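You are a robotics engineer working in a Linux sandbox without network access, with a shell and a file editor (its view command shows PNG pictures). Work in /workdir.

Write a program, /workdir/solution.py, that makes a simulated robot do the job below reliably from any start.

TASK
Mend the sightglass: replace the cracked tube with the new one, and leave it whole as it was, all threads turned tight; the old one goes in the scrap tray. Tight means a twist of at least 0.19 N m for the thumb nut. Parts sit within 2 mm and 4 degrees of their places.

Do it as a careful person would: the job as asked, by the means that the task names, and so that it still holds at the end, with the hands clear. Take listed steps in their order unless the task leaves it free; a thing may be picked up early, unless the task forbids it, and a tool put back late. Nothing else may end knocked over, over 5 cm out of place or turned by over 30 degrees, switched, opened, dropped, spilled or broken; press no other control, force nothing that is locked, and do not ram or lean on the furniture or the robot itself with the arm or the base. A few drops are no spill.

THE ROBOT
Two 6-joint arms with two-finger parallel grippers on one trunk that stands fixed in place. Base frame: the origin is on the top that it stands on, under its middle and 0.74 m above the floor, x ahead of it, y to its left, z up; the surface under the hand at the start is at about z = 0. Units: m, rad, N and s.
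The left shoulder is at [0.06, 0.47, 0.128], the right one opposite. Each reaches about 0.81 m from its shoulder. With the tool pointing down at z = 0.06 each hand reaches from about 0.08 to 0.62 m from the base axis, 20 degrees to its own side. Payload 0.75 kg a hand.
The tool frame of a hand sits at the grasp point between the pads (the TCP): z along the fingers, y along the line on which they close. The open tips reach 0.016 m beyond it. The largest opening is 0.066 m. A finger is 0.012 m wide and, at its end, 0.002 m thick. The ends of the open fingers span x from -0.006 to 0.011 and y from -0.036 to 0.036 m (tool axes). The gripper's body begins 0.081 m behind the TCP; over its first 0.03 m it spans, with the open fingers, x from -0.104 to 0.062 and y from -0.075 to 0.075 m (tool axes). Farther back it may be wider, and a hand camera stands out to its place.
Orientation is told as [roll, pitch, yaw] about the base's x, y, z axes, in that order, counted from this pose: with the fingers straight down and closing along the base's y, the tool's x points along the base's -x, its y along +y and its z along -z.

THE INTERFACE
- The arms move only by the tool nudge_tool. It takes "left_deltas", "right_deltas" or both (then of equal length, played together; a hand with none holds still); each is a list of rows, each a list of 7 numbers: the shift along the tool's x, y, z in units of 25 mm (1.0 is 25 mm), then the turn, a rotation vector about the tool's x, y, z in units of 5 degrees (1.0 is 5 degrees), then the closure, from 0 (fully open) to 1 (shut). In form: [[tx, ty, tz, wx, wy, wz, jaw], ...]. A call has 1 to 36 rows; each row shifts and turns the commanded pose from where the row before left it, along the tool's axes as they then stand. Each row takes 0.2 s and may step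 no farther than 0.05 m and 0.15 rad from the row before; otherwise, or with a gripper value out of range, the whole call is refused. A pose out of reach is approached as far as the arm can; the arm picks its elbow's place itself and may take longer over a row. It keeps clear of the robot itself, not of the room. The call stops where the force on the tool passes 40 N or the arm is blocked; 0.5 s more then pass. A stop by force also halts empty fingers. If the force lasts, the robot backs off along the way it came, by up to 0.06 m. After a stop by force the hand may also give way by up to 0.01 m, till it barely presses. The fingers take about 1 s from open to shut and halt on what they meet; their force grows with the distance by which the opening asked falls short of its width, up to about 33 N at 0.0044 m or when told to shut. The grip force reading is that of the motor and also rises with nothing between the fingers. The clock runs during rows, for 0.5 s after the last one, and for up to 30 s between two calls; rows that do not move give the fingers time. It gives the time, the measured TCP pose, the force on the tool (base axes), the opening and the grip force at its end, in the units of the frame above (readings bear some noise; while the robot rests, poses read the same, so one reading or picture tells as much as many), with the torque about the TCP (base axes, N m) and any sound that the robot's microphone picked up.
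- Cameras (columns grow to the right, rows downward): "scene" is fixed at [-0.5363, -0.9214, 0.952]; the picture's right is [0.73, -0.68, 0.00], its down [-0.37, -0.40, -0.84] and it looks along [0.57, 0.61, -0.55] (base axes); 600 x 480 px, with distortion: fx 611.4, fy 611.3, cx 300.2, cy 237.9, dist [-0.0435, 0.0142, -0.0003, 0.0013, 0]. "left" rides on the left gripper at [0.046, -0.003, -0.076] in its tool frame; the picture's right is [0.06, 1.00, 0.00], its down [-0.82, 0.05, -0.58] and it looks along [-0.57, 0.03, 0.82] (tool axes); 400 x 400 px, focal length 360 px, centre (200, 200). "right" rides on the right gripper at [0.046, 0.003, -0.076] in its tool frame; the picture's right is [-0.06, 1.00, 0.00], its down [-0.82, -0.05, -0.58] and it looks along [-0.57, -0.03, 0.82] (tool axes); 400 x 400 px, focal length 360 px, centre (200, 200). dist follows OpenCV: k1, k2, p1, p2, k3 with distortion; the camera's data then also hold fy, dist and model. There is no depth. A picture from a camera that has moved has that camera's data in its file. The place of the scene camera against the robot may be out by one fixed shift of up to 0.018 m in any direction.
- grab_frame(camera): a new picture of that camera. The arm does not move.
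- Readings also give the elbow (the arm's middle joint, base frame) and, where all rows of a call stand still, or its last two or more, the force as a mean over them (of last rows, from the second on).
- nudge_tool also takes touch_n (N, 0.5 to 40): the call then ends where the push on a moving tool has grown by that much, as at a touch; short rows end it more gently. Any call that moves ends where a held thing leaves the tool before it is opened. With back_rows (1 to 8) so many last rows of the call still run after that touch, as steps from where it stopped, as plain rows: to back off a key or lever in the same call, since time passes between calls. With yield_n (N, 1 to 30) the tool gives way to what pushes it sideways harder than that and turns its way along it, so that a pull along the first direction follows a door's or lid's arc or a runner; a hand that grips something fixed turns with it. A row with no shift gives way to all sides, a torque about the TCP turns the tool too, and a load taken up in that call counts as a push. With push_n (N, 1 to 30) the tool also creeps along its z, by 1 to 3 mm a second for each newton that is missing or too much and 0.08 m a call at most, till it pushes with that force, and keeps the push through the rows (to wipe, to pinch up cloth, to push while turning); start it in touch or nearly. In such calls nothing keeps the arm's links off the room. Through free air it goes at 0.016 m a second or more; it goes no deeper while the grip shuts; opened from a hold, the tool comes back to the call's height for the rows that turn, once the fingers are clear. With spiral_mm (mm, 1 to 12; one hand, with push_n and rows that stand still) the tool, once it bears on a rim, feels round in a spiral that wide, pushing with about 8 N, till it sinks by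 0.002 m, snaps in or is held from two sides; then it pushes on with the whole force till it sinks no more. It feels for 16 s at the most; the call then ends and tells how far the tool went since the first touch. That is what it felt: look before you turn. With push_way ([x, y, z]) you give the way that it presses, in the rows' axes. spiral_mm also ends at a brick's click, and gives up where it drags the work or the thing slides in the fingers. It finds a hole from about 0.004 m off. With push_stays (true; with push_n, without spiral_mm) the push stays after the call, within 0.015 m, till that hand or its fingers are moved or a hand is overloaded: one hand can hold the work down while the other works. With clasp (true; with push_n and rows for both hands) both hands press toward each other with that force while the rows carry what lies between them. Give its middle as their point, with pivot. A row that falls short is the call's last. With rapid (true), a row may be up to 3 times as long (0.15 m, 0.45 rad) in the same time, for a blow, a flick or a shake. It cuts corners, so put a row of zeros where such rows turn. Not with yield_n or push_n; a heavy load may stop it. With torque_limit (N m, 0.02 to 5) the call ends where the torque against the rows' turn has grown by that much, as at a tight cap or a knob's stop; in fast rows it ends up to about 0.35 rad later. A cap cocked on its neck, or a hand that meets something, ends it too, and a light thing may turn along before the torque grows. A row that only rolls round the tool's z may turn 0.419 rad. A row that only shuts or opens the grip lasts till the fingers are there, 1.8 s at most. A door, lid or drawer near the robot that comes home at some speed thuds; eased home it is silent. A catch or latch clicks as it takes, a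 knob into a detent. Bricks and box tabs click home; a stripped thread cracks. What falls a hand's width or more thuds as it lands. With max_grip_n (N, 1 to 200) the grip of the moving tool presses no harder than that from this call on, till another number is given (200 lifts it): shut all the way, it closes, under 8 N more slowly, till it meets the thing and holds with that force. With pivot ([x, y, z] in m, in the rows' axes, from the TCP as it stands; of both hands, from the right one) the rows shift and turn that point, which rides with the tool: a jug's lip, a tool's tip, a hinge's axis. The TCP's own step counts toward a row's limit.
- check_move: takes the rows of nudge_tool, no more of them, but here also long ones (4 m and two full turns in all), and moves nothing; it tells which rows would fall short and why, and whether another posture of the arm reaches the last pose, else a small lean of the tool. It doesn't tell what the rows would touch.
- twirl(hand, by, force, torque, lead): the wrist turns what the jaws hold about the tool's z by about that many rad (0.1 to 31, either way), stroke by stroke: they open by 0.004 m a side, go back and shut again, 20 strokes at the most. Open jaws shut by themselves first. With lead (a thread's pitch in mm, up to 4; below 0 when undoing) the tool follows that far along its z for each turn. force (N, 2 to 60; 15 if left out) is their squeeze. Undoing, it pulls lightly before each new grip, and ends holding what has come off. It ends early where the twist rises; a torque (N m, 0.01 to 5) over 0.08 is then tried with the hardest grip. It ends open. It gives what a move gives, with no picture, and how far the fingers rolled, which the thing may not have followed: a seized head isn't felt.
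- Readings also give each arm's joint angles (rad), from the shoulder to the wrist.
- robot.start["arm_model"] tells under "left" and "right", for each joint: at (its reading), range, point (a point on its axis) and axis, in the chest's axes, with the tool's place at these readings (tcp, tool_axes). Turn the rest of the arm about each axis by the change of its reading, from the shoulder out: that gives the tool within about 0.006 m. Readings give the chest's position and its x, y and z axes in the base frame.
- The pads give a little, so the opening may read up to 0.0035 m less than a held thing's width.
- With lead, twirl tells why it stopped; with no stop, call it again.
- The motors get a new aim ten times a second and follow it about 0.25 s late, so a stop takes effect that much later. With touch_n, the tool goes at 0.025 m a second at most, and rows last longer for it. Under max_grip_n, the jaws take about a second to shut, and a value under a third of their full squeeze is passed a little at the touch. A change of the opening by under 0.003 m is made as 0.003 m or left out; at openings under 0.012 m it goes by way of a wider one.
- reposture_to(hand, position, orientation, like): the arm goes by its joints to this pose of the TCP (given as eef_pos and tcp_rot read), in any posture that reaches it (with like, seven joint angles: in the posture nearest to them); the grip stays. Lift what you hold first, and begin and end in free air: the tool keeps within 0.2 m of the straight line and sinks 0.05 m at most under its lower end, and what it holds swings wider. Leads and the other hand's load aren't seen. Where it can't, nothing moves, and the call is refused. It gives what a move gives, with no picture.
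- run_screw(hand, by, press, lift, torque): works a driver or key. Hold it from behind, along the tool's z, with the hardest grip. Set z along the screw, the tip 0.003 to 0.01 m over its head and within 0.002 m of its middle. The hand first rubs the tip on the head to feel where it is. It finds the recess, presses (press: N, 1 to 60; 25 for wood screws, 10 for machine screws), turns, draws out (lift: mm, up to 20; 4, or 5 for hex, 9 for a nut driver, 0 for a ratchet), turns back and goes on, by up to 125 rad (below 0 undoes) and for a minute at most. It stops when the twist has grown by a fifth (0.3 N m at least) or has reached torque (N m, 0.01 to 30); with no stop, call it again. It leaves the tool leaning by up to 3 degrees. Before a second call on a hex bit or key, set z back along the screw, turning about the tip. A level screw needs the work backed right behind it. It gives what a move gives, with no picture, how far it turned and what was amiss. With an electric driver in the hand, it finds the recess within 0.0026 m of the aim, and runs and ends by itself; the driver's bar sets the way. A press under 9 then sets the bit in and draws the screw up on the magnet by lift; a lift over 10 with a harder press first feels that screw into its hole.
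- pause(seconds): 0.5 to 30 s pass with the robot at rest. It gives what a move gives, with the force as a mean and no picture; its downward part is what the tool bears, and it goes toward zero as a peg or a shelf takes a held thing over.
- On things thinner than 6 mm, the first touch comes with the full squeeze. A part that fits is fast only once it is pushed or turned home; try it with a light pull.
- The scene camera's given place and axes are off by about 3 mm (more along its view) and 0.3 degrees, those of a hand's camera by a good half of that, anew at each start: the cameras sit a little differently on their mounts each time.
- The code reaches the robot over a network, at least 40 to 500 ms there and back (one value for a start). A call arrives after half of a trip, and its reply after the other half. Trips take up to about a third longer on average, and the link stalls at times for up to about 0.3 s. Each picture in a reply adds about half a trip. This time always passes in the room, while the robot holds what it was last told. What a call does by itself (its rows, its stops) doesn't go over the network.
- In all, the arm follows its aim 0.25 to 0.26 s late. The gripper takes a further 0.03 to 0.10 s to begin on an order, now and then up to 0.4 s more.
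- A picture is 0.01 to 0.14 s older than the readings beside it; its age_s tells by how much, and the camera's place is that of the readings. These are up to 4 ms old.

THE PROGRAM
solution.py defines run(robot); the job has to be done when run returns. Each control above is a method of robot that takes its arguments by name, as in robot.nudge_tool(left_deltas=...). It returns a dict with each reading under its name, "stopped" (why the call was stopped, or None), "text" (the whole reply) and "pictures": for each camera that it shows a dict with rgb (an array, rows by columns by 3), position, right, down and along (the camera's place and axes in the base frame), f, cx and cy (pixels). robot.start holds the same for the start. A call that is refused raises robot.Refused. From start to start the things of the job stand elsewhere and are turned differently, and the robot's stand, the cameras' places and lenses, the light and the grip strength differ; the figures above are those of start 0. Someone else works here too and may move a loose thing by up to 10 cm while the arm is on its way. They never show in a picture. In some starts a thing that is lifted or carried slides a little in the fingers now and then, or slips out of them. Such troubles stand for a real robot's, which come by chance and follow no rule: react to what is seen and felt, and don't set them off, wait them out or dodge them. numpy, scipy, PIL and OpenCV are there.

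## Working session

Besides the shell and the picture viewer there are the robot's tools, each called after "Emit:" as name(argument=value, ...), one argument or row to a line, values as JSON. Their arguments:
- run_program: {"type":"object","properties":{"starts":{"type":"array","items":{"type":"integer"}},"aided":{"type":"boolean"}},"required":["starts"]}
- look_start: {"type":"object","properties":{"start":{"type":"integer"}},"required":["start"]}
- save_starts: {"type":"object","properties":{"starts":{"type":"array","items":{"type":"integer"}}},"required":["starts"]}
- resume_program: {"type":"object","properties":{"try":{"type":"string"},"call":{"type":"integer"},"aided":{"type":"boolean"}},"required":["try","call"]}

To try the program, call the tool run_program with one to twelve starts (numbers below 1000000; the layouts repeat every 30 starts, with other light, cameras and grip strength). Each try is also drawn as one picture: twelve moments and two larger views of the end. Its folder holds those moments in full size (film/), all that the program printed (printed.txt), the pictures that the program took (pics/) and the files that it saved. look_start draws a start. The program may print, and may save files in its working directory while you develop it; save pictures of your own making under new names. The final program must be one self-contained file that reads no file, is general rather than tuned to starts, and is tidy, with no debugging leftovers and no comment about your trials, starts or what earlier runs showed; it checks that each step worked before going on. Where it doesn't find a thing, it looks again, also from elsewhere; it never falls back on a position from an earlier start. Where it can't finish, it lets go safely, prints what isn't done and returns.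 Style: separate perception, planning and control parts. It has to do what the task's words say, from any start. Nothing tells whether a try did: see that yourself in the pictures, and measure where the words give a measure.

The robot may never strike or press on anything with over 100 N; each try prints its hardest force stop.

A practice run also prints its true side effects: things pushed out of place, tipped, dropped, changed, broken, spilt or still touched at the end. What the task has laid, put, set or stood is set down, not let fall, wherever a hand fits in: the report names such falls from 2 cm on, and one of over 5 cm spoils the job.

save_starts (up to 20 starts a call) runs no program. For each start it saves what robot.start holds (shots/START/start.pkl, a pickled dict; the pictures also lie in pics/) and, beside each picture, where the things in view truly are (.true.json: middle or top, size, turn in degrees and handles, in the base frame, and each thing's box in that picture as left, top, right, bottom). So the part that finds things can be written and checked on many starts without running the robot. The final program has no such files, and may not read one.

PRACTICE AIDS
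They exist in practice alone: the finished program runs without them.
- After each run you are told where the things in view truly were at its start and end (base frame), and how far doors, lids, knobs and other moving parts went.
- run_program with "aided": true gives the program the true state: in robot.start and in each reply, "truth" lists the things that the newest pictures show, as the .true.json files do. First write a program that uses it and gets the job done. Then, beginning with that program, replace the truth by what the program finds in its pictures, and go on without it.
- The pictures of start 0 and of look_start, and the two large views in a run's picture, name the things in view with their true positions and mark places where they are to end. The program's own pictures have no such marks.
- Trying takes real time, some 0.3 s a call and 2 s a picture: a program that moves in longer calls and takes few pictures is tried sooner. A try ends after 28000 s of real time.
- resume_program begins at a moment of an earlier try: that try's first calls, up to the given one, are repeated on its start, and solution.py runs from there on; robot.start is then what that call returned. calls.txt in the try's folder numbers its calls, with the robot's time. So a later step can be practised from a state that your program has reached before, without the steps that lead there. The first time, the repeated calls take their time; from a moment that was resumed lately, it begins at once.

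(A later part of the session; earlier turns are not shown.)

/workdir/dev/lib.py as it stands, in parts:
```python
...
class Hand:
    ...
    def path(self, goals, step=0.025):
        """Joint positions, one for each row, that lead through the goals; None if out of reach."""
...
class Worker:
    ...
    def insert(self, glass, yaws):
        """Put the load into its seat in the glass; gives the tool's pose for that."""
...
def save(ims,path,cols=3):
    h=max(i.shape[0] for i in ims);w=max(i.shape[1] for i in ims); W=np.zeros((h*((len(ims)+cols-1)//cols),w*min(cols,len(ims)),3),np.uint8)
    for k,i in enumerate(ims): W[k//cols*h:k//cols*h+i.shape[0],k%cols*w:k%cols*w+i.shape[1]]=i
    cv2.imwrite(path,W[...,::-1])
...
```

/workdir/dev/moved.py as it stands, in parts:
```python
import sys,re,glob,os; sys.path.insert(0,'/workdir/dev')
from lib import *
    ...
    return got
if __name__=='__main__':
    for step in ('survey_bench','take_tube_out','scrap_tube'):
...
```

Emit:
run_program(
  starts=[285,276,286,287,288,289,290,291,292,293],
  aided=true,
)

```text
start 285: the program ran to its end; ended at 1019 s after 544 calls; force stops 0; side effects: none; picture: runs/167_start285/film.png
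truly, at the start (base frame, m): new tube middle [0.248, 0.438, 0.038], turned 176.0 degrees; top flange middle [0.17, 0.11, 0.152], turned -90.0 degrees; thumb nut middle [0.214, 0.11, 0.164], turned -90.0 degrees; thumb nut middle [0.148, 0.148, 0.164], turned -90.0 degrees; thumb nut middle [0.148, 0.072, 0.164], turned -90.0 degrees; cracked tube middle [0.17, 0.11, 0.099], turned -90.0 degrees; scrap tray top [0.086, -0.194, 0.004], turned -64.0 degrees; leaflet middle [0.437, 0.276, 0.133], turned -108.0 degrees
truly, at the end (base frame, m): rubber seal middle [0.17, 0.11, 0.063], turned -90.0 degrees; new tube middle [0.17, 0.111, 0.099], turned 113.0 degrees; rubber seal middle [0.17, 0.11, 0.134], turned -97.0 degrees; top flange middle [0.188, 0.289, 0.017], turned -90.0 degrees; thumb nut middle [-0.023, 0.174, 0.018], turned -30.0 degrees; thumb nut middle [-0.055, 0.245, 0.018], turned -35.0 degrees; thumb nut middle [-0.107, 0.305, 0.018], turned -62.0 degrees; cracked tube middle [0.202, -0.049, 0.038], turned -87.0 degrees; scrap tray top [0.086, -0.194, 0.004], turned -64.0 degrees; leaflet middle [0.437, 0.276, 0.133], turned -108.0 degrees; can bell middle [-0.1, 0.09, 0.015], turned -77.0 degrees; scrap tray middle [0.086, -0.194, 0.02], turned -64.0 degrees

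start 276: the program ran to its end; ended at 983 s after 565 calls; force stops 0; side effects: none; picture: runs/167_start276/film.png
truly, at the start (base frame, m): new tube middle [0.13, 0.277, 0.038], turned -169.0 degrees; top flange middle [0.12, 0.11, 0.152], turned -90.0 degrees; thumb nut middle [0.164, 0.11, 0.164], turned -90.0 degrees; thumb nut middle [0.098, 0.148, 0.164], turned -90.0 degrees; thumb nut middle [0.098, 0.072, 0.164], turned -90.0 degrees; cracked tube middle [0.12, 0.11, 0.099], turned -90.0 degrees; leaflet middle [0.433, 0.25, 0.133], turned -88.0 degrees
truly, at the end (base frame, m): rubber seal middle [0.121, 0.109, 0.063], turned -89.0 degrees; new tube middle [0.122, 0.109, 0.099], turned -179.0 degrees; rubber seal middle [0.122, 0.109, 0.134], turned -87.0 degrees; top flange middle [-0.031, 0.26, 0.017], turned -90.0 degrees; thumb nut middle [-0.112, 0.171, 0.018], turned -33.0 degrees; thumb nut middle [-0.13, 0.323, 0.018], turned -61.0 degrees; cracked tube middle [0.137, -0.061, 0.038], turned -90.0 degrees; can bell middle [-0.15, 0.09, 0.015], turned -77.0 degrees; leaflet middle [0.433, 0.25, 0.133], turned -88.0 degrees; scrap tray middle [0.013, -0.22, 0.02], turned -106.0 degrees
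[565] NOTE seated upper seal False 0.81 TRUE [0.122, 0.109] foot 0.129 tilt 180

start 286: the program ran to its end; ended at 1001 s after 547 calls; force stops 0; side effects: none; picture: runs/167_start286/film.png
truly, at the start (base frame, m): rubber seal middle [0.17, 0.01, 0.063], turned -90.0 degrees; new tube middle [0.324, 0.223, 0.038], turned -162.0 degrees; top flange middle [0.17, 0.01, 0.152], turned -90.0 degrees; thumb nut middle [0.214, 0.01, 0.164], turned -90.0 degrees; thumb nut middle [0.148, 0.048, 0.164], turned -90.0 degrees; thumb nut middle [0.148, -0.028, 0.164], turned -90.0 degrees; cracked tube middle [0.17, 0.01, 0.099], turned -90.0 degrees; scrap tray top [0.135, -0.196, 0.004], turned -61.0 degrees; scrap tray middle [0.135, -0.196, 0.02], turned -61.0 degrees; leaflet middle [0.478, 0.268, 0.133], turned -88.0 degrees
truly, at the end (base frame, m): rubber seal middle [0.17, 0.009, 0.063], turned -93.0 degrees; new tube middle [0.17, 0.009, 0.099], turned -163.0 degrees; rubber seal middle [0.17, 0.009, 0.134], turned -120.0 degrees; top flange middle [0.114, 0.227, 0.017], turned -91.0 degrees; thumb nut middle [0.215, 0.168, 0.018], turned 23.0 degrees; thumb nut middle [0.004, 0.188, 0.018], turned -16.0 degrees; thumb nut middle [-0.027, 0.258, 0.018], turned -46.0 degrees; cracked tube middle [0.294, -0.01, 0.038], turned -100.0 degrees; scrap tray top [0.135, -0.196, 0.004], turned -61.0 degrees; scrap tray middle [0.135, -0.196, 0.02], turned -61.0 degrees; can bell middle [-0.1, -0.01, 0.015], turned -77.0 degrees; leaflet middle [0.478, 0.268, 0.133], turned -88.0 degrees
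[317] NOTE seated upper seal False 0.83 TRUE [0.171, 0.009] foot 0.129 tilt 180

start 287: the program ran to its end; ended at 1087 s after 727 calls; force stops 0; side effects: none; picture: runs/167_start287/film.png
truly, at the start (base frame, m): new tube middle [0.189, 0.287, 0.038], turned -165.0 degrees; top flange middle [0.17, 0.11, 0.152], turned -90.0 degrees; thumb nut middle [0.214, 0.11, 0.164], turned -90.0 degrees; thumb nut middle [0.148, 0.148, 0.164], turned -90.0 degrees; thumb nut middle [0.148, 0.072, 0.164], turned -90.0 degrees; cracked tube middle [0.17, 0.11, 0.099], turned -90.0 degrees; scrap tray top [0.324, -0.083, 0.004], turned -74.0 degrees; leaflet middle [0.365, 0.287, 0.133], turned -84.0 degrees
truly, at the end (base frame, m): rubber seal middle [0.171, 0.11, 0.063], turned -91.0 degrees; new tube middle [0.171, 0.11, 0.099], turned 180.0 degrees; rubber seal middle [0.171, 0.111, 0.134], turned -120.0 degrees; top flange middle [0.008, 0.232, 0.017], turned -74.0 degrees; thumb nut middle [-0.101, 0.192, 0.018], turned -46.0 degrees; thumb nut middle [0.118, 0.253, 0.018], turned -51.0 degrees; thumb nut middle [-0.03, 0.142, 0.018], turned -63.0 degrees; cracked tube middle [0.149, -0.058, 0.038], turned -102.0 degrees; scrap tray top [0.324, -0.083, 0.004], turned -74.0 degrees; leaflet middle [0.365, 0.287, 0.133], turned -84.0 degrees; scrap tray middle [0.324, -0.083, 0.02], turned -74.0 degrees; can bell middle [-0.1, 0.09, 0.015], turned -77.0 degrees
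[319]   hold upper seal [-0.89  0.21 -1.55  0.6  -4.2  -0.02] NOTE slid
[365] NOTE cling
[422] NOTE cling
[556] NOTE seated new tube False 0.75 TRUE [0.169, 0.111] foot 0.061 tilt 0
[579] NOTE seated new tube False 0.74 TRUE [0.171, 0.108] foot 0.061 tilt 0

start 288: the program ran to its end; ended at 661 s after 423 calls; force stops 0; side effects: sg seal is still touched; sg tube old is still touched; picture: runs/167_start288/film.png
truly, at the start (base frame, m): rubber seal middle [0.12, 0.11, 0.063], turned -90.0 degrees; new tube middle [0.065, 0.303, 0.038], turned 127.0 degrees; top flange middle [0.12, 0.11, 0.152], turned -90.0 degrees; thumb nut middle [0.164, 0.11, 0.164], turned -90.0 degrees; thumb nut middle [0.098, 0.148, 0.164], turned -90.0 degrees; thumb nut middle [0.098, 0.072, 0.164], turned -90.0 degrees; cracked tube middle [0.12, 0.11, 0.099], turned -90.0 degrees; scrap tray top [0.261, -0.081, 0.004], turned -124.0 degrees; leaflet middle [0.375, 0.312, 0.133], turned -75.0 degrees
truly, at the end (base frame, m): rubber seal middle [0.13, 0.12, 0.081], turned -90.0 degrees; new tube middle [0.065, 0.303, 0.038], turned 127.0 degrees; rubber seal middle [0.126, 0.115, 0.153], turned -90.0 degrees; top flange middle [-0.046, 0.219, 0.017], turned -105.0 degrees; thumb nut middle [0.187, 0.267, 0.018], turned 9.0 degrees; thumb nut middle [0.126, 0.257, 0.018], turned -56.0 degrees; thumb nut middle [0.227, 0.227, 0.018], turned 18.0 degrees; cracked tube middle [0.128, 0.118, 0.116], turned -90.0 degrees; scrap tray top [0.261, -0.081, 0.004], turned -124.0 degrees; scrap tray middle [0.261, -0.081, 0.02], turned -124.0 degrees; leaflet middle [0.375, 0.312, 0.133], turned -75.0 degrees; can bell middle [-0.15, 0.09, 0.015], turned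 -77.0 degrees
[423] FAILED Unfinished('the upper seal does not go into its seat')

start 289: the program ran to its end; ended at 883 s after 558 calls; force stops 0; side effects: none; picture: runs/167_start289/film.png
truly, at the start (base frame, m): new tube middle [0.18, 0.397, 0.038], turned 94.0 degrees; top flange middle [0.17, 0.11, 0.152], turned -90.0 degrees; thumb nut middle [0.214, 0.11, 0.164], turned -90.0 degrees; thumb nut middle [0.148, 0.148, 0.164], turned -90.0 degrees; thumb nut middle [0.148, 0.072, 0.164], turned -90.0 degrees; cracked tube middle [0.17, 0.11, 0.099], turned -90.0 degrees; scrap tray top [0.129, -0.194, 0.004], turned -79.0 degrees; leaflet middle [0.38, 0.432, 0.133], turned -79.0 degrees
truly, at the end (base frame, m): rubber seal middle [0.171, 0.109, 0.063], turned -85.0 degrees; new tube middle [0.171, 0.109, 0.099], turned 11.0 degrees; rubber seal middle [0.171, 0.108, 0.134], turned -29.0 degrees; top flange middle [0.009, 0.248, 0.017], turned -89.0 degrees; thumb nut middle [0.2, 0.28, 0.018], turned 10.0 degrees; thumb nut middle [0.354, 0.111, 0.018], turned -84.0 degrees; cracked tube middle [0.303, -0.009, 0.038], turned -81.0 degrees; scrap tray top [0.129, -0.194, 0.004], turned -79.0 degrees; can bell middle [-0.1, 0.09, 0.015], turned -77.0 degrees; scrap tray middle [0.129, -0.194, 0.02], turned -79.0 degrees; leaflet middle [0.38, 0.432, 0.133], turned -79.0 degrees
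[297] NOTE seated upper seal False 0.81 TRUE [0.169, 0.108] foot 0.128 tilt 177
[558] NOTE seated upper seal False 0.81 TRUE [0.171, 0.108] foot 0.129 tilt 180

start 290: the program ran to its end; ended at 904 s after 556 calls; force stops 0; side effects: none; picture: runs/167_start290/film.png
truly, at the start (base frame, m): new tube middle [0.194, 0.357, 0.038], turned 37.0 degrees; top flange middle [0.17, 0.11, 0.152], turned -90.0 degrees; thumb nut middle [0.214, 0.11, 0.164], turned -90.0 degrees; thumb nut middle [0.148, 0.148, 0.164], turned -90.0 degrees; thumb nut middle [0.148, 0.072, 0.164], turned -90.0 degrees; cracked tube middle [0.17, 0.11, 0.099], turned -90.0 degrees; scrap tray top [0.219, -0.233, 0.004], turned -76.0 degrees; leaflet middle [0.42, 0.268, 0.133], turned -80.0 degrees; scrap tray middle [0.219, -0.233, 0.02], turned -76.0 degrees
truly, at the end (base frame, m): rubber seal middle [0.17, 0.11, 0.063], turned -92.0 degrees; new tube middle [0.17, 0.11, 0.099], turned -6.0 degrees; rubber seal middle [0.171, 0.109, 0.134], turned -126.0 degrees; top flange middle [0.008, 0.25, 0.017], turned -90.0 degrees; thumb nut middle [0.118, 0.251, 0.018], turned -47.0 degrees; cracked tube middle [0.161, -0.059, 0.038], turned -90.0 degrees; scrap tray top [0.219, -0.233, 0.004], turned -76.0 degrees; leaflet middle [0.42, 0.268, 0.133], turned -80.0 degrees; can bell middle [-0.1, 0.09, 0.015], turned -77.0 degrees; scrap tray middle [0.219, -0.233, 0.02], turned -76.0 degrees

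start 291: the program ran to its end; ended at 984 s after 601 calls; force stops 0; side effects: none; picture: runs/167_start291/film.png
truly, at the start (base frame, m): new tube middle [0.166, 0.247, 0.038], turned -177.0 degrees; top flange middle [0.17, 0.11, 0.152], turned -90.0 degrees; thumb nut middle [0.214, 0.11, 0.164], turned -90.0 degrees; thumb nut middle [0.148, 0.148, 0.164], turned -90.0 degrees; thumb nut middle [0.148, 0.072, 0.164], turned -90.0 degrees; cracked tube middle [0.17, 0.11, 0.099], turned -90.0 degrees; scrap tray top [0.261, -0.157, 0.004], turned -57.0 degrees; leaflet middle [0.405, 0.292, 0.133], turned -97.0 degrees; scrap tray middle [0.261, -0.157, 0.02], turned -57.0 degrees
truly, at the end (base frame, m): rubber seal middle [0.17, 0.11, 0.063], turned -93.0 degrees; new tube middle [0.17, 0.11, 0.099], turned 108.0 degrees; rubber seal middle [0.17, 0.11, 0.134], turned -120.0 degrees; top flange middle [0.007, 0.227, 0.017], turned -105.0 degrees; thumb nut middle [0.23, 0.328, 0.018], turned 15.0 degrees; thumb nut middle [-0.104, 0.192, 0.018], turned -31.0 degrees; cracked tube middle [0.238, -0.023, 0.038], turned -106.0 degrees; scrap tray top [0.261, -0.157, 0.004], turned -57.0 degrees; leaflet middle [0.405, 0.292, 0.133], turned -97.0 degrees; can bell middle [-0.1, 0.09, 0.015], turned -77.0 degrees; scrap tray middle [0.261, -0.157, 0.02], turned -57.0 degrees

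start 292: the program ran to its end; ended at 1072 s after 618 calls; force stops 1, the hardest at 43 N; side effects: none; picture: runs/167_start292/film.png
truly, at the start (base frame, m): new tube middle [-0.006, 0.256, 0.038], turned -114.0 degrees; top flange middle [0.17, 0.11, 0.152], turned -90.0 degrees; thumb nut middle [0.214, 0.11, 0.164], turned -90.0 degrees; thumb nut middle [0.148, 0.148, 0.164], turned -90.0 degrees; thumb nut middle [0.148, 0.072, 0.164], turned -90.0 degrees; cracked tube middle [0.17, 0.11, 0.099], turned -90.0 degrees; scrap tray top [0.317, -0.196, 0.004], turned -51.0 degrees; leaflet middle [0.413, 0.362, 0.133], turned -96.0 degrees; scrap tray middle [0.317, -0.196, 0.02], turned -51.0 degrees
truly, at the end (base frame, m): rubber seal middle [0.169, 0.111, 0.063], turned -88.0 degrees; new tube middle [0.169, 0.111, 0.099], turned -134.0 degrees; rubber seal middle [0.169, 0.112, 0.134], turned -116.0 degrees; thumb nut middle [-0.105, 0.322, 0.018], turned -85.0 degrees; thumb nut middle [0.104, 0.251, 0.018], turned -31.0 degrees; thumb nut middle [0.204, 0.267, 0.018], turned 106.0 degrees; cracked tube middle [0.261, -0.032, 0.038], turned -88.0 degrees; scrap tray top [0.317, -0.196, 0.004], turned -51.0 degrees; can bell middle [-0.1, 0.09, 0.015], turned -77.0 degrees; leaflet middle [0.413, 0.362, 0.133], turned -96.0 degrees; scrap tray middle [0.317, -0.196, 0.02], turned -51.0 degrees
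[189]   hold thumb nut [-3.35 -0.24 -1.59  0.02 -4.3  -0.  ] NOTE slid
[195]   hold thumb nut [-2.34  0.19 -0.67 -0.08 -4.89  0.  ] NOTE slid
[489] NOTE seated new tube False 0.70 TRUE [0.171, 0.11] foot 0.061 tilt 0

start 293: the program ran to its end; ended at 872 s after 606 calls; force stops 0; side effects: none; picture: runs/167_start293/film.png
truly, at the start (base frame, m): rubber seal middle [0.17, 0.11, 0.063], turned -90.0 degrees; new tube middle [0.233, 0.245, 0.038], turned -115.0 degrees; top flange middle [0.17, 0.11, 0.152], turned -90.0 degrees; thumb nut middle [0.214, 0.11, 0.164], turned -90.0 degrees; thumb nut middle [0.148, 0.148, 0.164], turned -90.0 degrees; thumb nut middle [0.148, 0.072, 0.164], turned -90.0 degrees; cracked tube middle [0.17, 0.11, 0.099], turned -90.0 degrees; scrap tray top [0.148, -0.211, 0.004], turned -86.0 degrees; leaflet middle [0.406, 0.325, 0.133], turned -90.0 degrees; scrap tray middle [0.148, -0.211, 0.02], turned -86.0 degrees
truly, at the end (base frame, m): rubber seal middle [0.171, 0.11, 0.063], turned -94.0 degrees; new tube middle [0.172, 0.11, 0.099], turned -131.0 degrees; rubber seal middle [0.171, 0.109, 0.134], turned -132.0 degrees; top flange middle [0.007, 0.25, 0.017], turned -89.0 degrees; thumb nut middle [-0.095, 0.308, 0.018], turned -64.0 degrees; thumb nut middle [0.118, 0.253, 0.018], turned -48.0 degrees; thumb nut middle [0.167, 0.284, 0.018], turned -57.0 degrees; cracked tube middle [0.152, -0.056, 0.038], turned -92.0 degrees; scrap tray top [0.148, -0.211, 0.004], turned -86.0 degrees; leaflet middle [0.406, 0.325, 0.133], turned -90.0 degrees; can bell middle [-0.1, 0.09, 0.015], turned -77.0 degrees; scrap tray middle [0.148, -0.211, 0.02], turned -86.0 degrees
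[390]   hold cracked tube [-4.09 -0.11 -0.81  0.3  -2.26 -0.01] NOTE slid
[477] NOTE seated new tube False 0.73 TRUE [0.17, 0.109] foot 0.061 tilt 0
[606] NOTE seated upper seal False 0.83 TRUE [0.171, 0.109] foot 0.129 tilt 180
```

```bash
cd /workdir; for d in runs/167_*; do echo ${d##*_} $(grep "NOTE snap" $d/say.txt | sed 's/.*lift //; s/(\[[^,]*,[^,]*, /z/; s/\], / t/; s/)//' | tr '\n' '|'); done; grep -B6 -A6 '!!' runs/167_start292/say.txt | grep -v "fit " | cut -c1-220 | head -40; awk '/CHECKPOINT.*flange_off/,0' runs/167_start288/say.txt | grep -v "fit " | cut -c1-190 | head -30
```

```text
start276 0.0 w6.9 z0.099 t0|5.3 w6.9 z0.099 t0|11.6 w6.9 z0.099 t0|0.0 w5.8 z0.099 t0|5.8 w5.8 z0.099 t0|10.7 w5.8 z0.099 t0|0.0 w6.9 z0.099 t1|5.4 w6.9 z0.104 t1|9.0 w6.9 z0.108 t1|0.0 w6.2 z0.099 t1|7.1 w6.2 z0.099 t0|9.7 w6.2 z0.099 t0|
start285 0.0 w6.8 z0.099 t0|5.2 w6.8 z0.099 t0|10.9 w6.8 z0.099 t0|0.0 w5.8 z0.099 t1|5.4 w5.8 z0.099 t0|9.9 w5.8 z0.099 t0|0.0 w6.8 z0.099 t1|6.4 w6.8 z0.099 t0|11.3 w6.8 z0.099 t0|0.0 w6.5 z0.099 t0|6.8 w6.5 z0.099 t0|11.6 w6.5 z0.099 t0|
start286 0.0 w7.0 z0.099 t1|7.7 w7.0 z0.099 t0|11.3 w7.0 z0.099 t0|0.0 w5.6 z0.1 t2|7.0 w5.6 z0.106 t1|10.9 w5.6 z0.11 t1|0.0 w7.0 z0.099 t0|4.8 w7.0 z0.104 t1|10.4 w7.0 z0.109 t1|0.0 w5.9 z0.1 t1|7.1 w5.9 z0.107 t1|10.5 w5.9 z0.11 t1|
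start287 0.0 w7.0 z0.099 t1|6.4 w7.0 z0.099 t0|10.2 w7.0 z0.099 t0|0.0 w5.8 z0.1 t3|5.6 w5.8 z0.105 t2|11.4 w5.8 z0.111 t3|0.0 w7.0 z0.099 t1|6.4 w7.0 z0.099 t0|9.2 w7.0 z0.099 t0|0.0 w5.8 z0.099 t1|6.3 w5.8 z0.099 t0|9.4 w5.8 z0.099 t0|
start288 0.0 w7.0 z0.099 t0|6.8 w7.0 z0.099 t0|11.5 w7.0 z0.099 t0|0.0 w5.9 z0.099 t0|7.1 w5.9 z0.105 t3|10.4 w5.9 z0.108 t4|
start289 0.0 w6.8 z0.099 t1|6.3 w6.8 z0.099 t0|10.9 w6.8 z0.099 t0|0.0 w5.8 z0.099 t1|6.1 w5.4 z0.105 t0|10.2 w5.4 z0.109 t0|0.0 w6.8 z0.099 t0|5.3 w6.8 z0.104 t1|9.9 w6.8 z0.108 t1|0.0 w5.8 z0.099 t1|7.0 w5.8 z0.106 t1|11.4 w5.8 z0.111 t1|
start290 0.0 w7.0 z0.099 t1|5.9 w7.0 z0.099 t0|10.5 w7.0 z0.099 t0|0.0 w6.0 z0.099 t0|6.9 w6.0 z0.099 t0|10.9 w6.0 z0.099 t0|0.0 w6.7 z0.099 t0|6.4 w6.7 z0.099 t0|10.5 w6.7 z0.099 t0|0.0 w6.5 z0.099 t1|6.8 w6.5 z0.099 t0|11.3 w6.5 z0.099 t0|
start291 0.0 w7.0 z0.099 t1|6.9 w7.0 z0.099 t0|11.7 w7.0 z0.099 t0|0.0 w5.9 z0.1 t2|6.6 w5.9 z0.099 t0|10.3 w5.9 z0.099 t0|0.0 w7.0 z0.099 t1|6.2 w7.0 z0.106 t1|9.9 w7.0 z0.11 t1|0.0 w6.2 z0.099 t1|7.3 w6.2 z0.107 t2|11.3 w5.9 z0.111 t2|
start292 0.0 w7.0 z0.099 t0|7.6 w7.0 z0.099 t0|10.7 w7.0 z0.099 t0|0.0 w6.1 z0.099 t0|8.3 w6.1 z0.099 t0|12.0 w6.1 z0.099 t0|0.0 w6.7 z0.1 t2|6.5 w6.7 z0.107 t2|11.0 w6.7 z0.111 t3|0.0 w6.4 z0.099 t1|5.3 w6.4 z0.105 t1|11.0 w6.4 z0.111 t1|
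start293 0.0 w7.0 z0.099 t0|7.9 w7.0 z0.099 t0|10.1 w7.0 z0.099 t0|0.0 w6.2 z0.099 t0|6.9 w6.2 z0.099 t0|11.1 w6.2 z0.099 t0|0.0 w6.2 z0.099 t0|8.6 w6.2 z0.107 t1|10.8 w6.2 z0.11 t1|0.0 w7.0 z0.099 t0|6.3 w7.0 z0.099 t0|11.3 w7.0 z0.099 t0|
[184] unscrew ['thumb nut']  t412 p [146.05  72.49 208.49] yaw82  w24.6 Fz-5 Tz-0.04 TRUE [0.148, 0.072] foot 0.165 tilt 0
[189]   hold thumb nut [-3.35 -0.24 -1.59  0.02 -4.3  -0.  ] NOTE slid
[190]   !! stopped in row 6 (left hand): the force on the tool passed its limit at 43 N (the readings are from after the stop); the commanded pose is now the measured one []
[190] descend  False t427 p [ 18.24 186.02  92.35] yaw135 miss [-1.93 -3.7  18.1  -0.38  0.44  0.05] w24.6 Fz1 Tz-0.04 TRUE [0.02, 0.187] foot 0.049 tilt 10
[191] set_down  False t428 p [ 20.15 187.17 101.35] yaw135  w24.6 Fz-7 Tz0.02 TRUE [0.022, 0.188] foot 0.058 tilt 9
[191]   ruled out [0.02 0.19]
[246] CHECKPOINT 246 take_flange_off
[260] descend  True t463 p [128.68 128.79 152.8 ] yaw-30 miss [-0.39 -0.77  1.05 -0.24 -0.08  0.1 ] w21.8 Fz-4 Tz0.02 
[261] grasp ['upper seal'] True t465 p [128.56 128.8  153.18] yaw-30  w7.0 Fz0 Tz0.07 TRUE [0.12, 0.11] foot 0.129 tilt 180
[262] NOTE snap lift 0.0 w7.0 ([0.12, 0.11, 0.099], 0)
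[265] NOTE snap lift 6.8 w7.0 ([0.12, 0.11, 0.099], 0)
[267] NOTE snap lift 11.5 w7.0 ([0.12, 0.11, 0.099], 0)
[278] press  True t482 p [128.16 128.09 152.56] yaw-30 miss [-0.4  -0.7   2.38 -0.15  0.08  0.11] w7.0 Fz18 Tz-0.03 TRUE [0.119, 0.109] foot 0.129 tilt 179
[281] release   t486 p [128.44 127.26 188.02] yaw-30  w21.8 Fz-6 Tz0.02 
[282] CENTRE sees_seated upper seal [ -0.4   -1.26 128.86] 0.82/171 handz 188.0 Fz-6 TRUE [0.119, 0.109] foot 0.129 tilt 180
[282]  seated upper seal True 0.82 TRUE [0.119, 0.109] foot 0.129 tilt 180
[293] descend  True t500 p [123.64 130.91 152.53] yaw-15 miss [ 0.15 -0.51  0.94  0.07  0.1   0.02] w21.8 Fz-3 Tz0.01 
[294] grasp ['upper seal'] True t501 p [123.52 130.71 153.01] yaw-15  w5.9 Fz0 Tz0.03 TRUE [0.12, 0.109] foot 0.129 tilt 179
[295] NOTE snap lift 0.0 w5.9 ([0.12, 0.11, 0.099], 0)
[298] NOTE snap lift 7.1 w5.9 ([0.12, 0.112, 0.105], 3)
[300] NOTE snap lift 10.4 w5.9 ([0.119, 0.112, 0.108], 4)
[307] press  True t514 p [124.15 129.21 157.54] yaw-15 miss [ 0.62 -1.5   7.53 -0.49 -0.31  0.23] w5.9 Fz14 Tz-0.02 TRUE [0.12, 0.107] foot 0.134 tilt 178
[311]   hold upper seal [-0.25  0.49 -1.19  0.48 -0.21  0.  ] 
[319] descend  True t527 p [124.04 132.83 162.76] yaw-15 miss [ 0.26  0.43 -0.38 -0.02 -0.1  -0.02] w5.9 Fz-6 Tz-0.01 TRUE [0.12, 0.111] foot 0.139 tilt 179
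[325] press  True t535 p [124.39 131.23 158.04] yaw-15 miss [ 0.62 -1.18  8.9  -0.22  0.07  0.36] w5.9 Fz12 Tz-0.07 TRUE [0.12, 0.109] foot 0.134 tilt 179
[327]   hold upper seal [-0.01 -0.02 -0.25  0.37 -0.1  -0.  ] 
[330] descend  True t541 p [124.16 131.53 163.45] yaw-15 miss [ 0.1   0.47  0.26  0.12 -0.13  0.16] w5.9 Fz4 Tz-0.01 TRUE [0.12, 0.11] foot 0.139 tilt 179
[335] press  True t547 p [125.2  129.03 157.84] yaw-15 miss [ 1.14 -2.04  8.65 -0.7  -0.06 -0.38] w5.9 Fz18 Tz-0.02 TRUE [0.121, 0.107] foot 0.134 tilt 178
[337]   hold upper seal [-0.01 -0.03 -0.06  0.3  -0.02 -0.  ] 
[341] descend  True t555 p [124.54 132.04 163.45] yaw-15 miss [-0.45  0.17  0.11 -0.15  0.04  0.39] w5.9 Fz-4 Tz-0.03 TRUE [0.121, 0.11] foot 0.139 tilt 179
[345] press  True t560 p [124.36 131.42 158.08] yaw-15 miss [-0.63 -0.45  8.74 -0.06 -0.08 -0.14] w5.9 Fz10 Tz0.05 TRUE [0.12, 0.11] foot 0.134 tilt 179
[347]   hold upper seal [-0.01 -0.05 -0.05  0.24  0.02 -0.  ] 
[350] descend  True t566 p [123.97 134.03 162.04] yaw-15 miss [-0.3   0.45 -0.85  0.2   0.03  0.16] w5.9 Fz3 Tz0.04 TRUE [0.12, 0.113] foot 0.138 tilt 179
[354] press  True t571 p [123.26 132.53 158.45] yaw-15 miss [-1.01 -1.06  9.57 -0.37  0.12  0.03] w5.9 Fz14 Tz-0.03 TRUE [0.119, 0.111] foot 0.134 tilt 179
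[356]   hold upper seal [-0.01 -0.02 -0.02  0.24 -0.01  0.  ] 
[363] descend  True t584 p [127.2  136.45 164.84] yaw-15 miss [ 0.51  0.45  1.33  0.05 -0.02 -0.23] w5.9 Fz-4 Tz0.04 TRUE [0.123, 0.115] foot 0.141 tilt 179
```

```bash
cd /workdir; cat > /tmp/sn.py <<'E'
import sys,glob,pickle; sys.path.insert(0,'/workdir/dev')
from lib import *
S={d.split('/')[-2][-3:]:pickle.load(open(d,'rb')) for d in sorted(glob.glob('/workdir/runs/167_*/snaps.pkl'))}
if __name__=='__main__':
    sel=[S['288'][k] for k in range(len(S['288']))][-3:]+S['285'][0:3]+S['285'][6:9]+S['291'][9:12]
    save([cv2.putText(cv2.resize((255*(s['pic']['rgb'][:240,:300]/255.)**.7).astype(np.uint8),None,fx=1.7,fy=1.7),'lift %.1f tube %s'%(s['lift']*1e3,s['tube'] and s['tube'][0][2]),(5,395),0,.6,(255,255,0)) for s in sel],'/tmp/o.png',3)
E
python3 /tmp/sn.py
```

```text
(no output)
```

View /tmp/o.png

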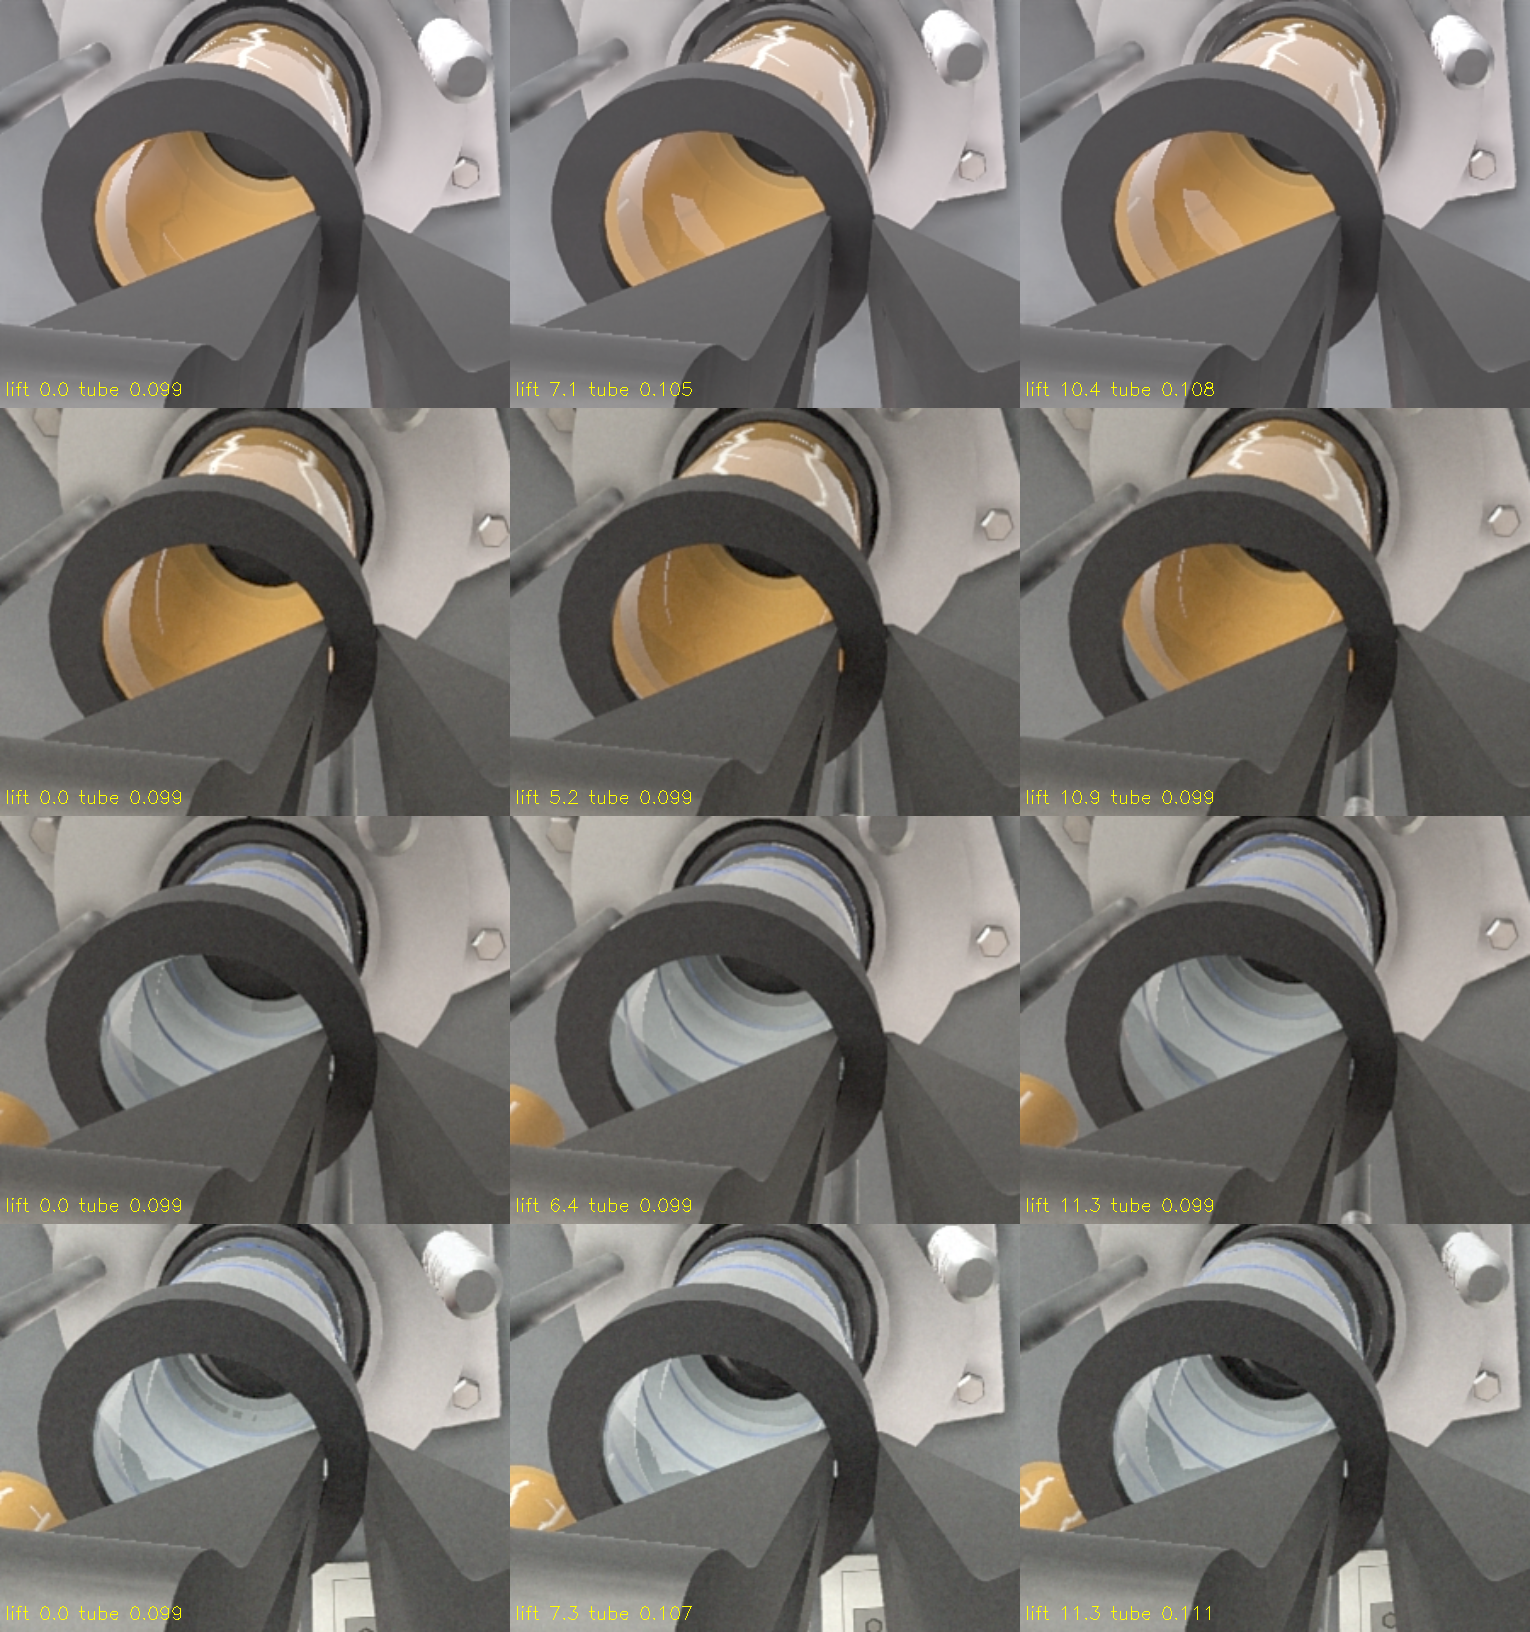

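```bash
cd /workdir && wc -l src/* && cat src/70_job.py
```

```text
   201 src/10_geometry.py
   225 src/20_parts.py
   258 src/30_perception.py
   241 src/35_finding.py
   213 src/40_planning.py
   377 src/50_arm.py
   547 src/60_skills.py
   297 src/70_job.py
  2359 total


# --------------------------------------------------------------------------------------
# The job
# --------------------------------------------------------------------------------------

class Job:
    """The left hand takes the glass apart and rebuilds it; the right one scraps the old tube."""

    # Looks at the glass: turn of the hand, its height, and how far back it stands.
    NEAR_LOOKS = [(0.6, 0.29, 0.05), (1.4, 0.25, 0.035), (0.6, 0.22, 0.02), (-0.3, 0.27, 0.045),
                  (-1.2, 0.24, 0.03), (0.0, 0.215, 0.015), (1.0, 0.27, 0.06), (-0.7, 0.25, 0.05)]
    FAR_LOOKS = [(0.0, 0.28, 0.14), (0.5, 0.24, 0.12), (-0.5, 0.24, 0.12), (0.0, 0.2, 0.11),
                 (0.9, 0.24, 0.11), (0.25, 0.26, 0.19), (-0.25, 0.22, 0.18), (-0.9, 0.24, 0.11)]

    def __init__(self, robot):
        self.robot = robot
        hands = Hand(robot, "left"), Hand(robot, "right")
        self.bench = Bench(hands)
        self.left, self.right = (Worker(hand, self.bench) for hand in hands)
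        self.glass = self.old_tube = self.new_tube = self.tray = None
        self.spots = {}

    def steps(self):
        return [self.find_glass, self.survey_bench, self.take_nuts_off, self.take_flange_off,
                self.take_seal_off, self.take_tube_out, self.put_tube_in, self.put_seal_on,
                self.put_flange_on, self.put_nuts_on, self.tighten_nuts, self.scrap_tube]

    # ---- finding things

    def scene(self):
        """A view from the fixed camera, brought into line with the glass once that is known."""
        view = View(self.robot.grab_frame(camera="scene")["pictures"]["scene"],
                    spread=spread(0.012, 0.3 * DEG))
        if self.glass:
            expected, bodies = view.T, self.glass.bodies()
            align_roughly(view, bodies, view, 25)
            fit([view], bodies, 2.0, {view: expected})
        view.spread = None
        return view

    def overviews(self, bearings=(-125, -70, -15), radius=0.13):
        """Views of the table from high above the left arm's base."""
        hand = self.left.hand
        for bearing in np.array(bearings) * DEG:
            place = hand.chain.points[0] * (1, 1, 0) + radius * direction(bearing) + (0, 0, 0.31)
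            self.left.travel(pointing_down(place, bearing))
            yield hand.view()

    def first_views(self):
        yield self.scene()
        self.left.withdraw()
        yield self.scene()
        yield from self.overviews((-70, -100, -45), 0.22)

    def find_glass(self):
        for worker in (self.left, self.right):
            worker.hand.find_mount(self.robot.start["pictures"][worker.hand.side])
        if self.right.hand.T[1, 3] > -0.35:
            self.right.withdraw()
        calibration = self.left.hand.calibration
        for view in self.first_views():
            for guess in glass_guesses(view):
                if self.left.calibrate(guess, OLD_TUBE, self.NEAR_LOOKS, 6):
                    calibration.anchor = calibration.stand()
                    self.glass = Glass(calibration.anchor)
                    self.old_tube = self.glass.tube
                    self.bench.things += self.glass.bodies()
                    return
                calibration.restart(guess)
        raise Unfinished("the sight glass is not to be found")

    def survey_bench(self):
        bench, left = self.bench, self.left
        scenes, views = [self.scene()], list(self.overviews())
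        scenes.append(self.scene())
        for find in (find_leaflet, find_tray):
            found = find([scenes[-1], *views], bench.things)
            found = found or find([self.scene(), *self.overviews((-40, -90), 0.2)], bench.things)
            bench.things += [found] if found else []
        bell = find_bell([*views, *scenes], bench.things)
        bench.things += [bell] if bell else []
        self.tray = next((thing for thing in bench.things if thing.shape is TRAY), None)
        middle = np.array([0.15, 0.25, 0])
        self.new_tube = tube = Part("new tube", NEW_TUBE, pose(middle))
        places = bench.free_places(tube, middle, (0.3, 0.35), 0.003)
        tube.T = (surest(find_on_table(views, NEW_TUBE, places, bench.things), 0.4) or tube).T
        left.seek(tube)
        bench.things.append(tube)
        bench.bare_within = bare_table(scenes + views, bench.things, self.glass.stand.T[:3, 3])
        self.plan_parking()

    # ---- moving parts

    def free_spot(self, hand, part):
        """A place on the table for a part; the right hand has to reach the old tube there."""
        stand = self.glass.stand
        if part is self.old_tube:
            taker, near = self.right.hand, (self.tray or stand).T[:3, 3]
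        else:
            taker, near = hand, hand.chain.points[0] + 0.25 * direction(hand.bearing(stand.T))
        return parking_spot(self.bench, hand, taker, part, near)

    def spot_for(self, hand, part):
        """The place that is planned for a part, or a new one if that is not free."""
        spot = self.spots.get(part)
        if spot is None or self.bench.clearance(apply(spot, part.shape.hull()), part) < 0.012:
            self.spots[part] = self.free_spot(hand, part)
        return self.spots[part]

    def plan_parking(self):
        """Choose places for the parts that come off, the most demanding first."""
        glass, things = self.glass, self.bench.things
        for part in (glass.tube, glass.flange, glass.upper_seal, *glass.nuts):
            self.spots[part] = self.free_spot(self.left.hand, part)
            things.append(Body(part.shape, self.spots[part]))
        del things[-len(self.spots):]

    def fetch(self, worker, part):
        glass = self.glass
        if part not in glass.seated:
            worker.take_from_table(part)
        elif part.shape is NUT and np.linalg.norm(gap(part.T, glass.home(part))[:3]) < 3 * MM:
            worker.unscrew(glass, part)
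        elif part.shape is FLANGE:
            worker.take_from_glass(glass, part, glass.rod_yaws, 0.021)
        elif part.shape is UPPER_SEAL:
            worker.take_from_glass(glass, part, ANY_YAW, 0.021)
        elif part.shape is NUT:
            worker.take_from_glass(glass, part, ANY_YAW, 0.01)
        else:
            worker.take_tube_out(glass, part, self.spot_for(worker.hand, part))

    def transfer(self, worker, part, put):
        """Fetch a part and put it somewhere; begin again if it slips away or is held aslant."""
        for _ in range(6):
            try:
                self.fetch(worker, part)
                if part.upturned:
                    self.spots[part] = turning_spot(self.bench, worker.hand, part)
                    self.put_on_table(worker)
                    worker.turn_over(part)
                elif part is self.old_tube or tilt(part.hold) < 10 * DEG:
                    return put()
                else:
                    self.put_on_table(worker)
            except Dropped:
                worker.back_off(part)
                if worker is self.right and self.sees_tube_in_tray():
                    return
                if worker is self.right or not worker.sees_on_glass(self.glass, part):
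                    worker.seek(part)
        raise Unfinished(f"the {part.name} keeps slipping from the fingers")

    def put_on_table(self, worker):
        """Stand what a hand holds on its planned place, or else on any that is free."""
        part = worker.hand.load
        for _ in range(12):
            spot = self.spot_for(worker.hand, part)
            del self.spots[part]
            with suppress(Unreachable):
                if worker.set_down(worker.hover(spot)[0]):
                    return
            self.bench.rule_out(spot)
        raise Unfinished(f"the {part.name} cannot be put down")

    def park(self, part):
        """Take a part out of the glass and stand it on the table."""
        self.transfer(self.left, part, lambda: self.put_on_table(self.left))

    def fit_in(self, part, yaws=ANY_YAW):
        """Put a part where it belongs in the glass; if it does not sit there, take it out again."""
        glass, left = self.glass, self.left

        def put():
            if part.shape is NUT:
                return left.screw_on(glass)
            left.insert(glass, yaws)
            if part.shape is NEW_TUBE:
                left.centre_tube(glass)
            left.release()

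        for _ in range(4):
            self.transfer(left, part, put)
            glass.add(part)
            if part.shape is UPPER_SEAL and part.T[2, 3] > glass.home(part)[2, 3] + 2.5 * MM:
                left.press_seal_home(glass)
            if left.sees_seated(glass, part):
                return
            if part.shape is UPPER_SEAL:
                self.park(part)
                left.true_up(glass)
        raise Unfinished(f"the {part.name} does not sit right")

    # ---- the steps

    def take_nuts_off(self):
        for nut in self.glass.nuts:
            self.park(nut)

    def take_flange_off(self):
        self.park(self.glass.flange)

    def take_seal_off(self):
        self.park(self.glass.upper_seal)

    def take_tube_out(self):
        self.park(self.old_tube)

    def put_tube_in(self):
        self.glass.tube = self.new_tube
        self.fit_in(self.new_tube, self.glass.rod_yaws)
        self.left.true_up(self.glass)

    def put_seal_on(self):
        self.fit_in(self.glass.upper_seal)

    def put_flange_on(self):
        self.fit_in(self.glass.flange, self.glass.rod_yaws)

    def put_nuts_on(self):
        for nut in self.glass.nuts:
            self.fit_in(nut)

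    def tighten_nuts(self):
        glass, left = self.glass, self.left
        for _ in range(10):
            if all([left.tighten(glass, nut, 120 * DEG) for nut in glass.nuts]):
                left.withdraw()
                return
        raise Unfinished("the thumb nuts do not come tight")

    def sees_tube_in_tray(self):
        """Find the tray anew with the right hand's camera; True if the cracked tube is in it."""
        bench = self.bench
        centre = self.tray.T[:3, 3] if self.tray else self.old_tube.T[:3, 3] - (0, 0.15, 0)
        bench.things = bench.without(self.tray)
        for view, _ in self.right.roam(centre, 0.26, 0.15):
            self.tray = find_tray([view], bench.things)
            if self.tray:
                bench.things.append(self.tray)
                return holds_amber(view, self.tray)
        raise Unfinished("the scrap tray is not to be found")

    def put_in_tray(self):
        """Put the held tube into the tray, or beside it if the tray is no longer where it was."""
        right, tube = self.right, self.old_tube
        goal, view = right.hover(raised(self.tray.T, TRAY_FLOOR), [self.tray])
        tray = Body(TRAY, self.tray.T, spread((4 * MM, 4 * MM, MM), (0, 0, 2 * DEG)))
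        view.mask(tube)
        fit([view], [tray], 8.0)
        if tray.support > 0.4 and right.set_down(goal):
            return
        self.put_on_table(right)

    def scrap_tube(self):
        glass, right, tube = self.glass, self.right, self.old_tube
        if not right.calibrate(glass.stand.T, NEW_TUBE, self.FAR_LOOKS, 4):
            raise Unfinished("the right hand does not find the sight glass")
        right.hand.calibration.anchor = glass.stand.T
        for _ in range(4):
            if self.sees_tube_in_tray():
                right.withdraw()
                return
            self.transfer(right, tube, self.put_in_tray)
        raise Unfinished("the cracked tube is not in the scrap tray")

    # ---- giving up

    def let_go(self):
        """Stand what the hands still hold on the table, and take the hands away."""
        troubles = Unfinished, Dropped, self.robot.Refused
        for worker in (self.left, self.right):
            hand = worker.hand
            with suppress(*troubles):
                if hand.load:
                    self.put_on_table(worker)
            with suppress(*troubles):
                if hand.load:
                    worker.set_down_here()
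                elif hand.jaw == 1:
                    hand.grip(JAW_TRAVEL / 2)
                worker.withdraw()


def run(robot):
    job = Job(robot)
    steps = job.steps()
    try:
        while steps:
            steps[0]()
            steps.pop(0)
        print("The sight glass is mended and the cracked tube is in the scrap tray.")
    except (Unfinished, robot.Refused) as reason:
        print(f"Stopped: {reason}.")
        print("Not done:", ", ".join(step.__name__.replace("_", " ") for step in steps))
        job.let_go()
```

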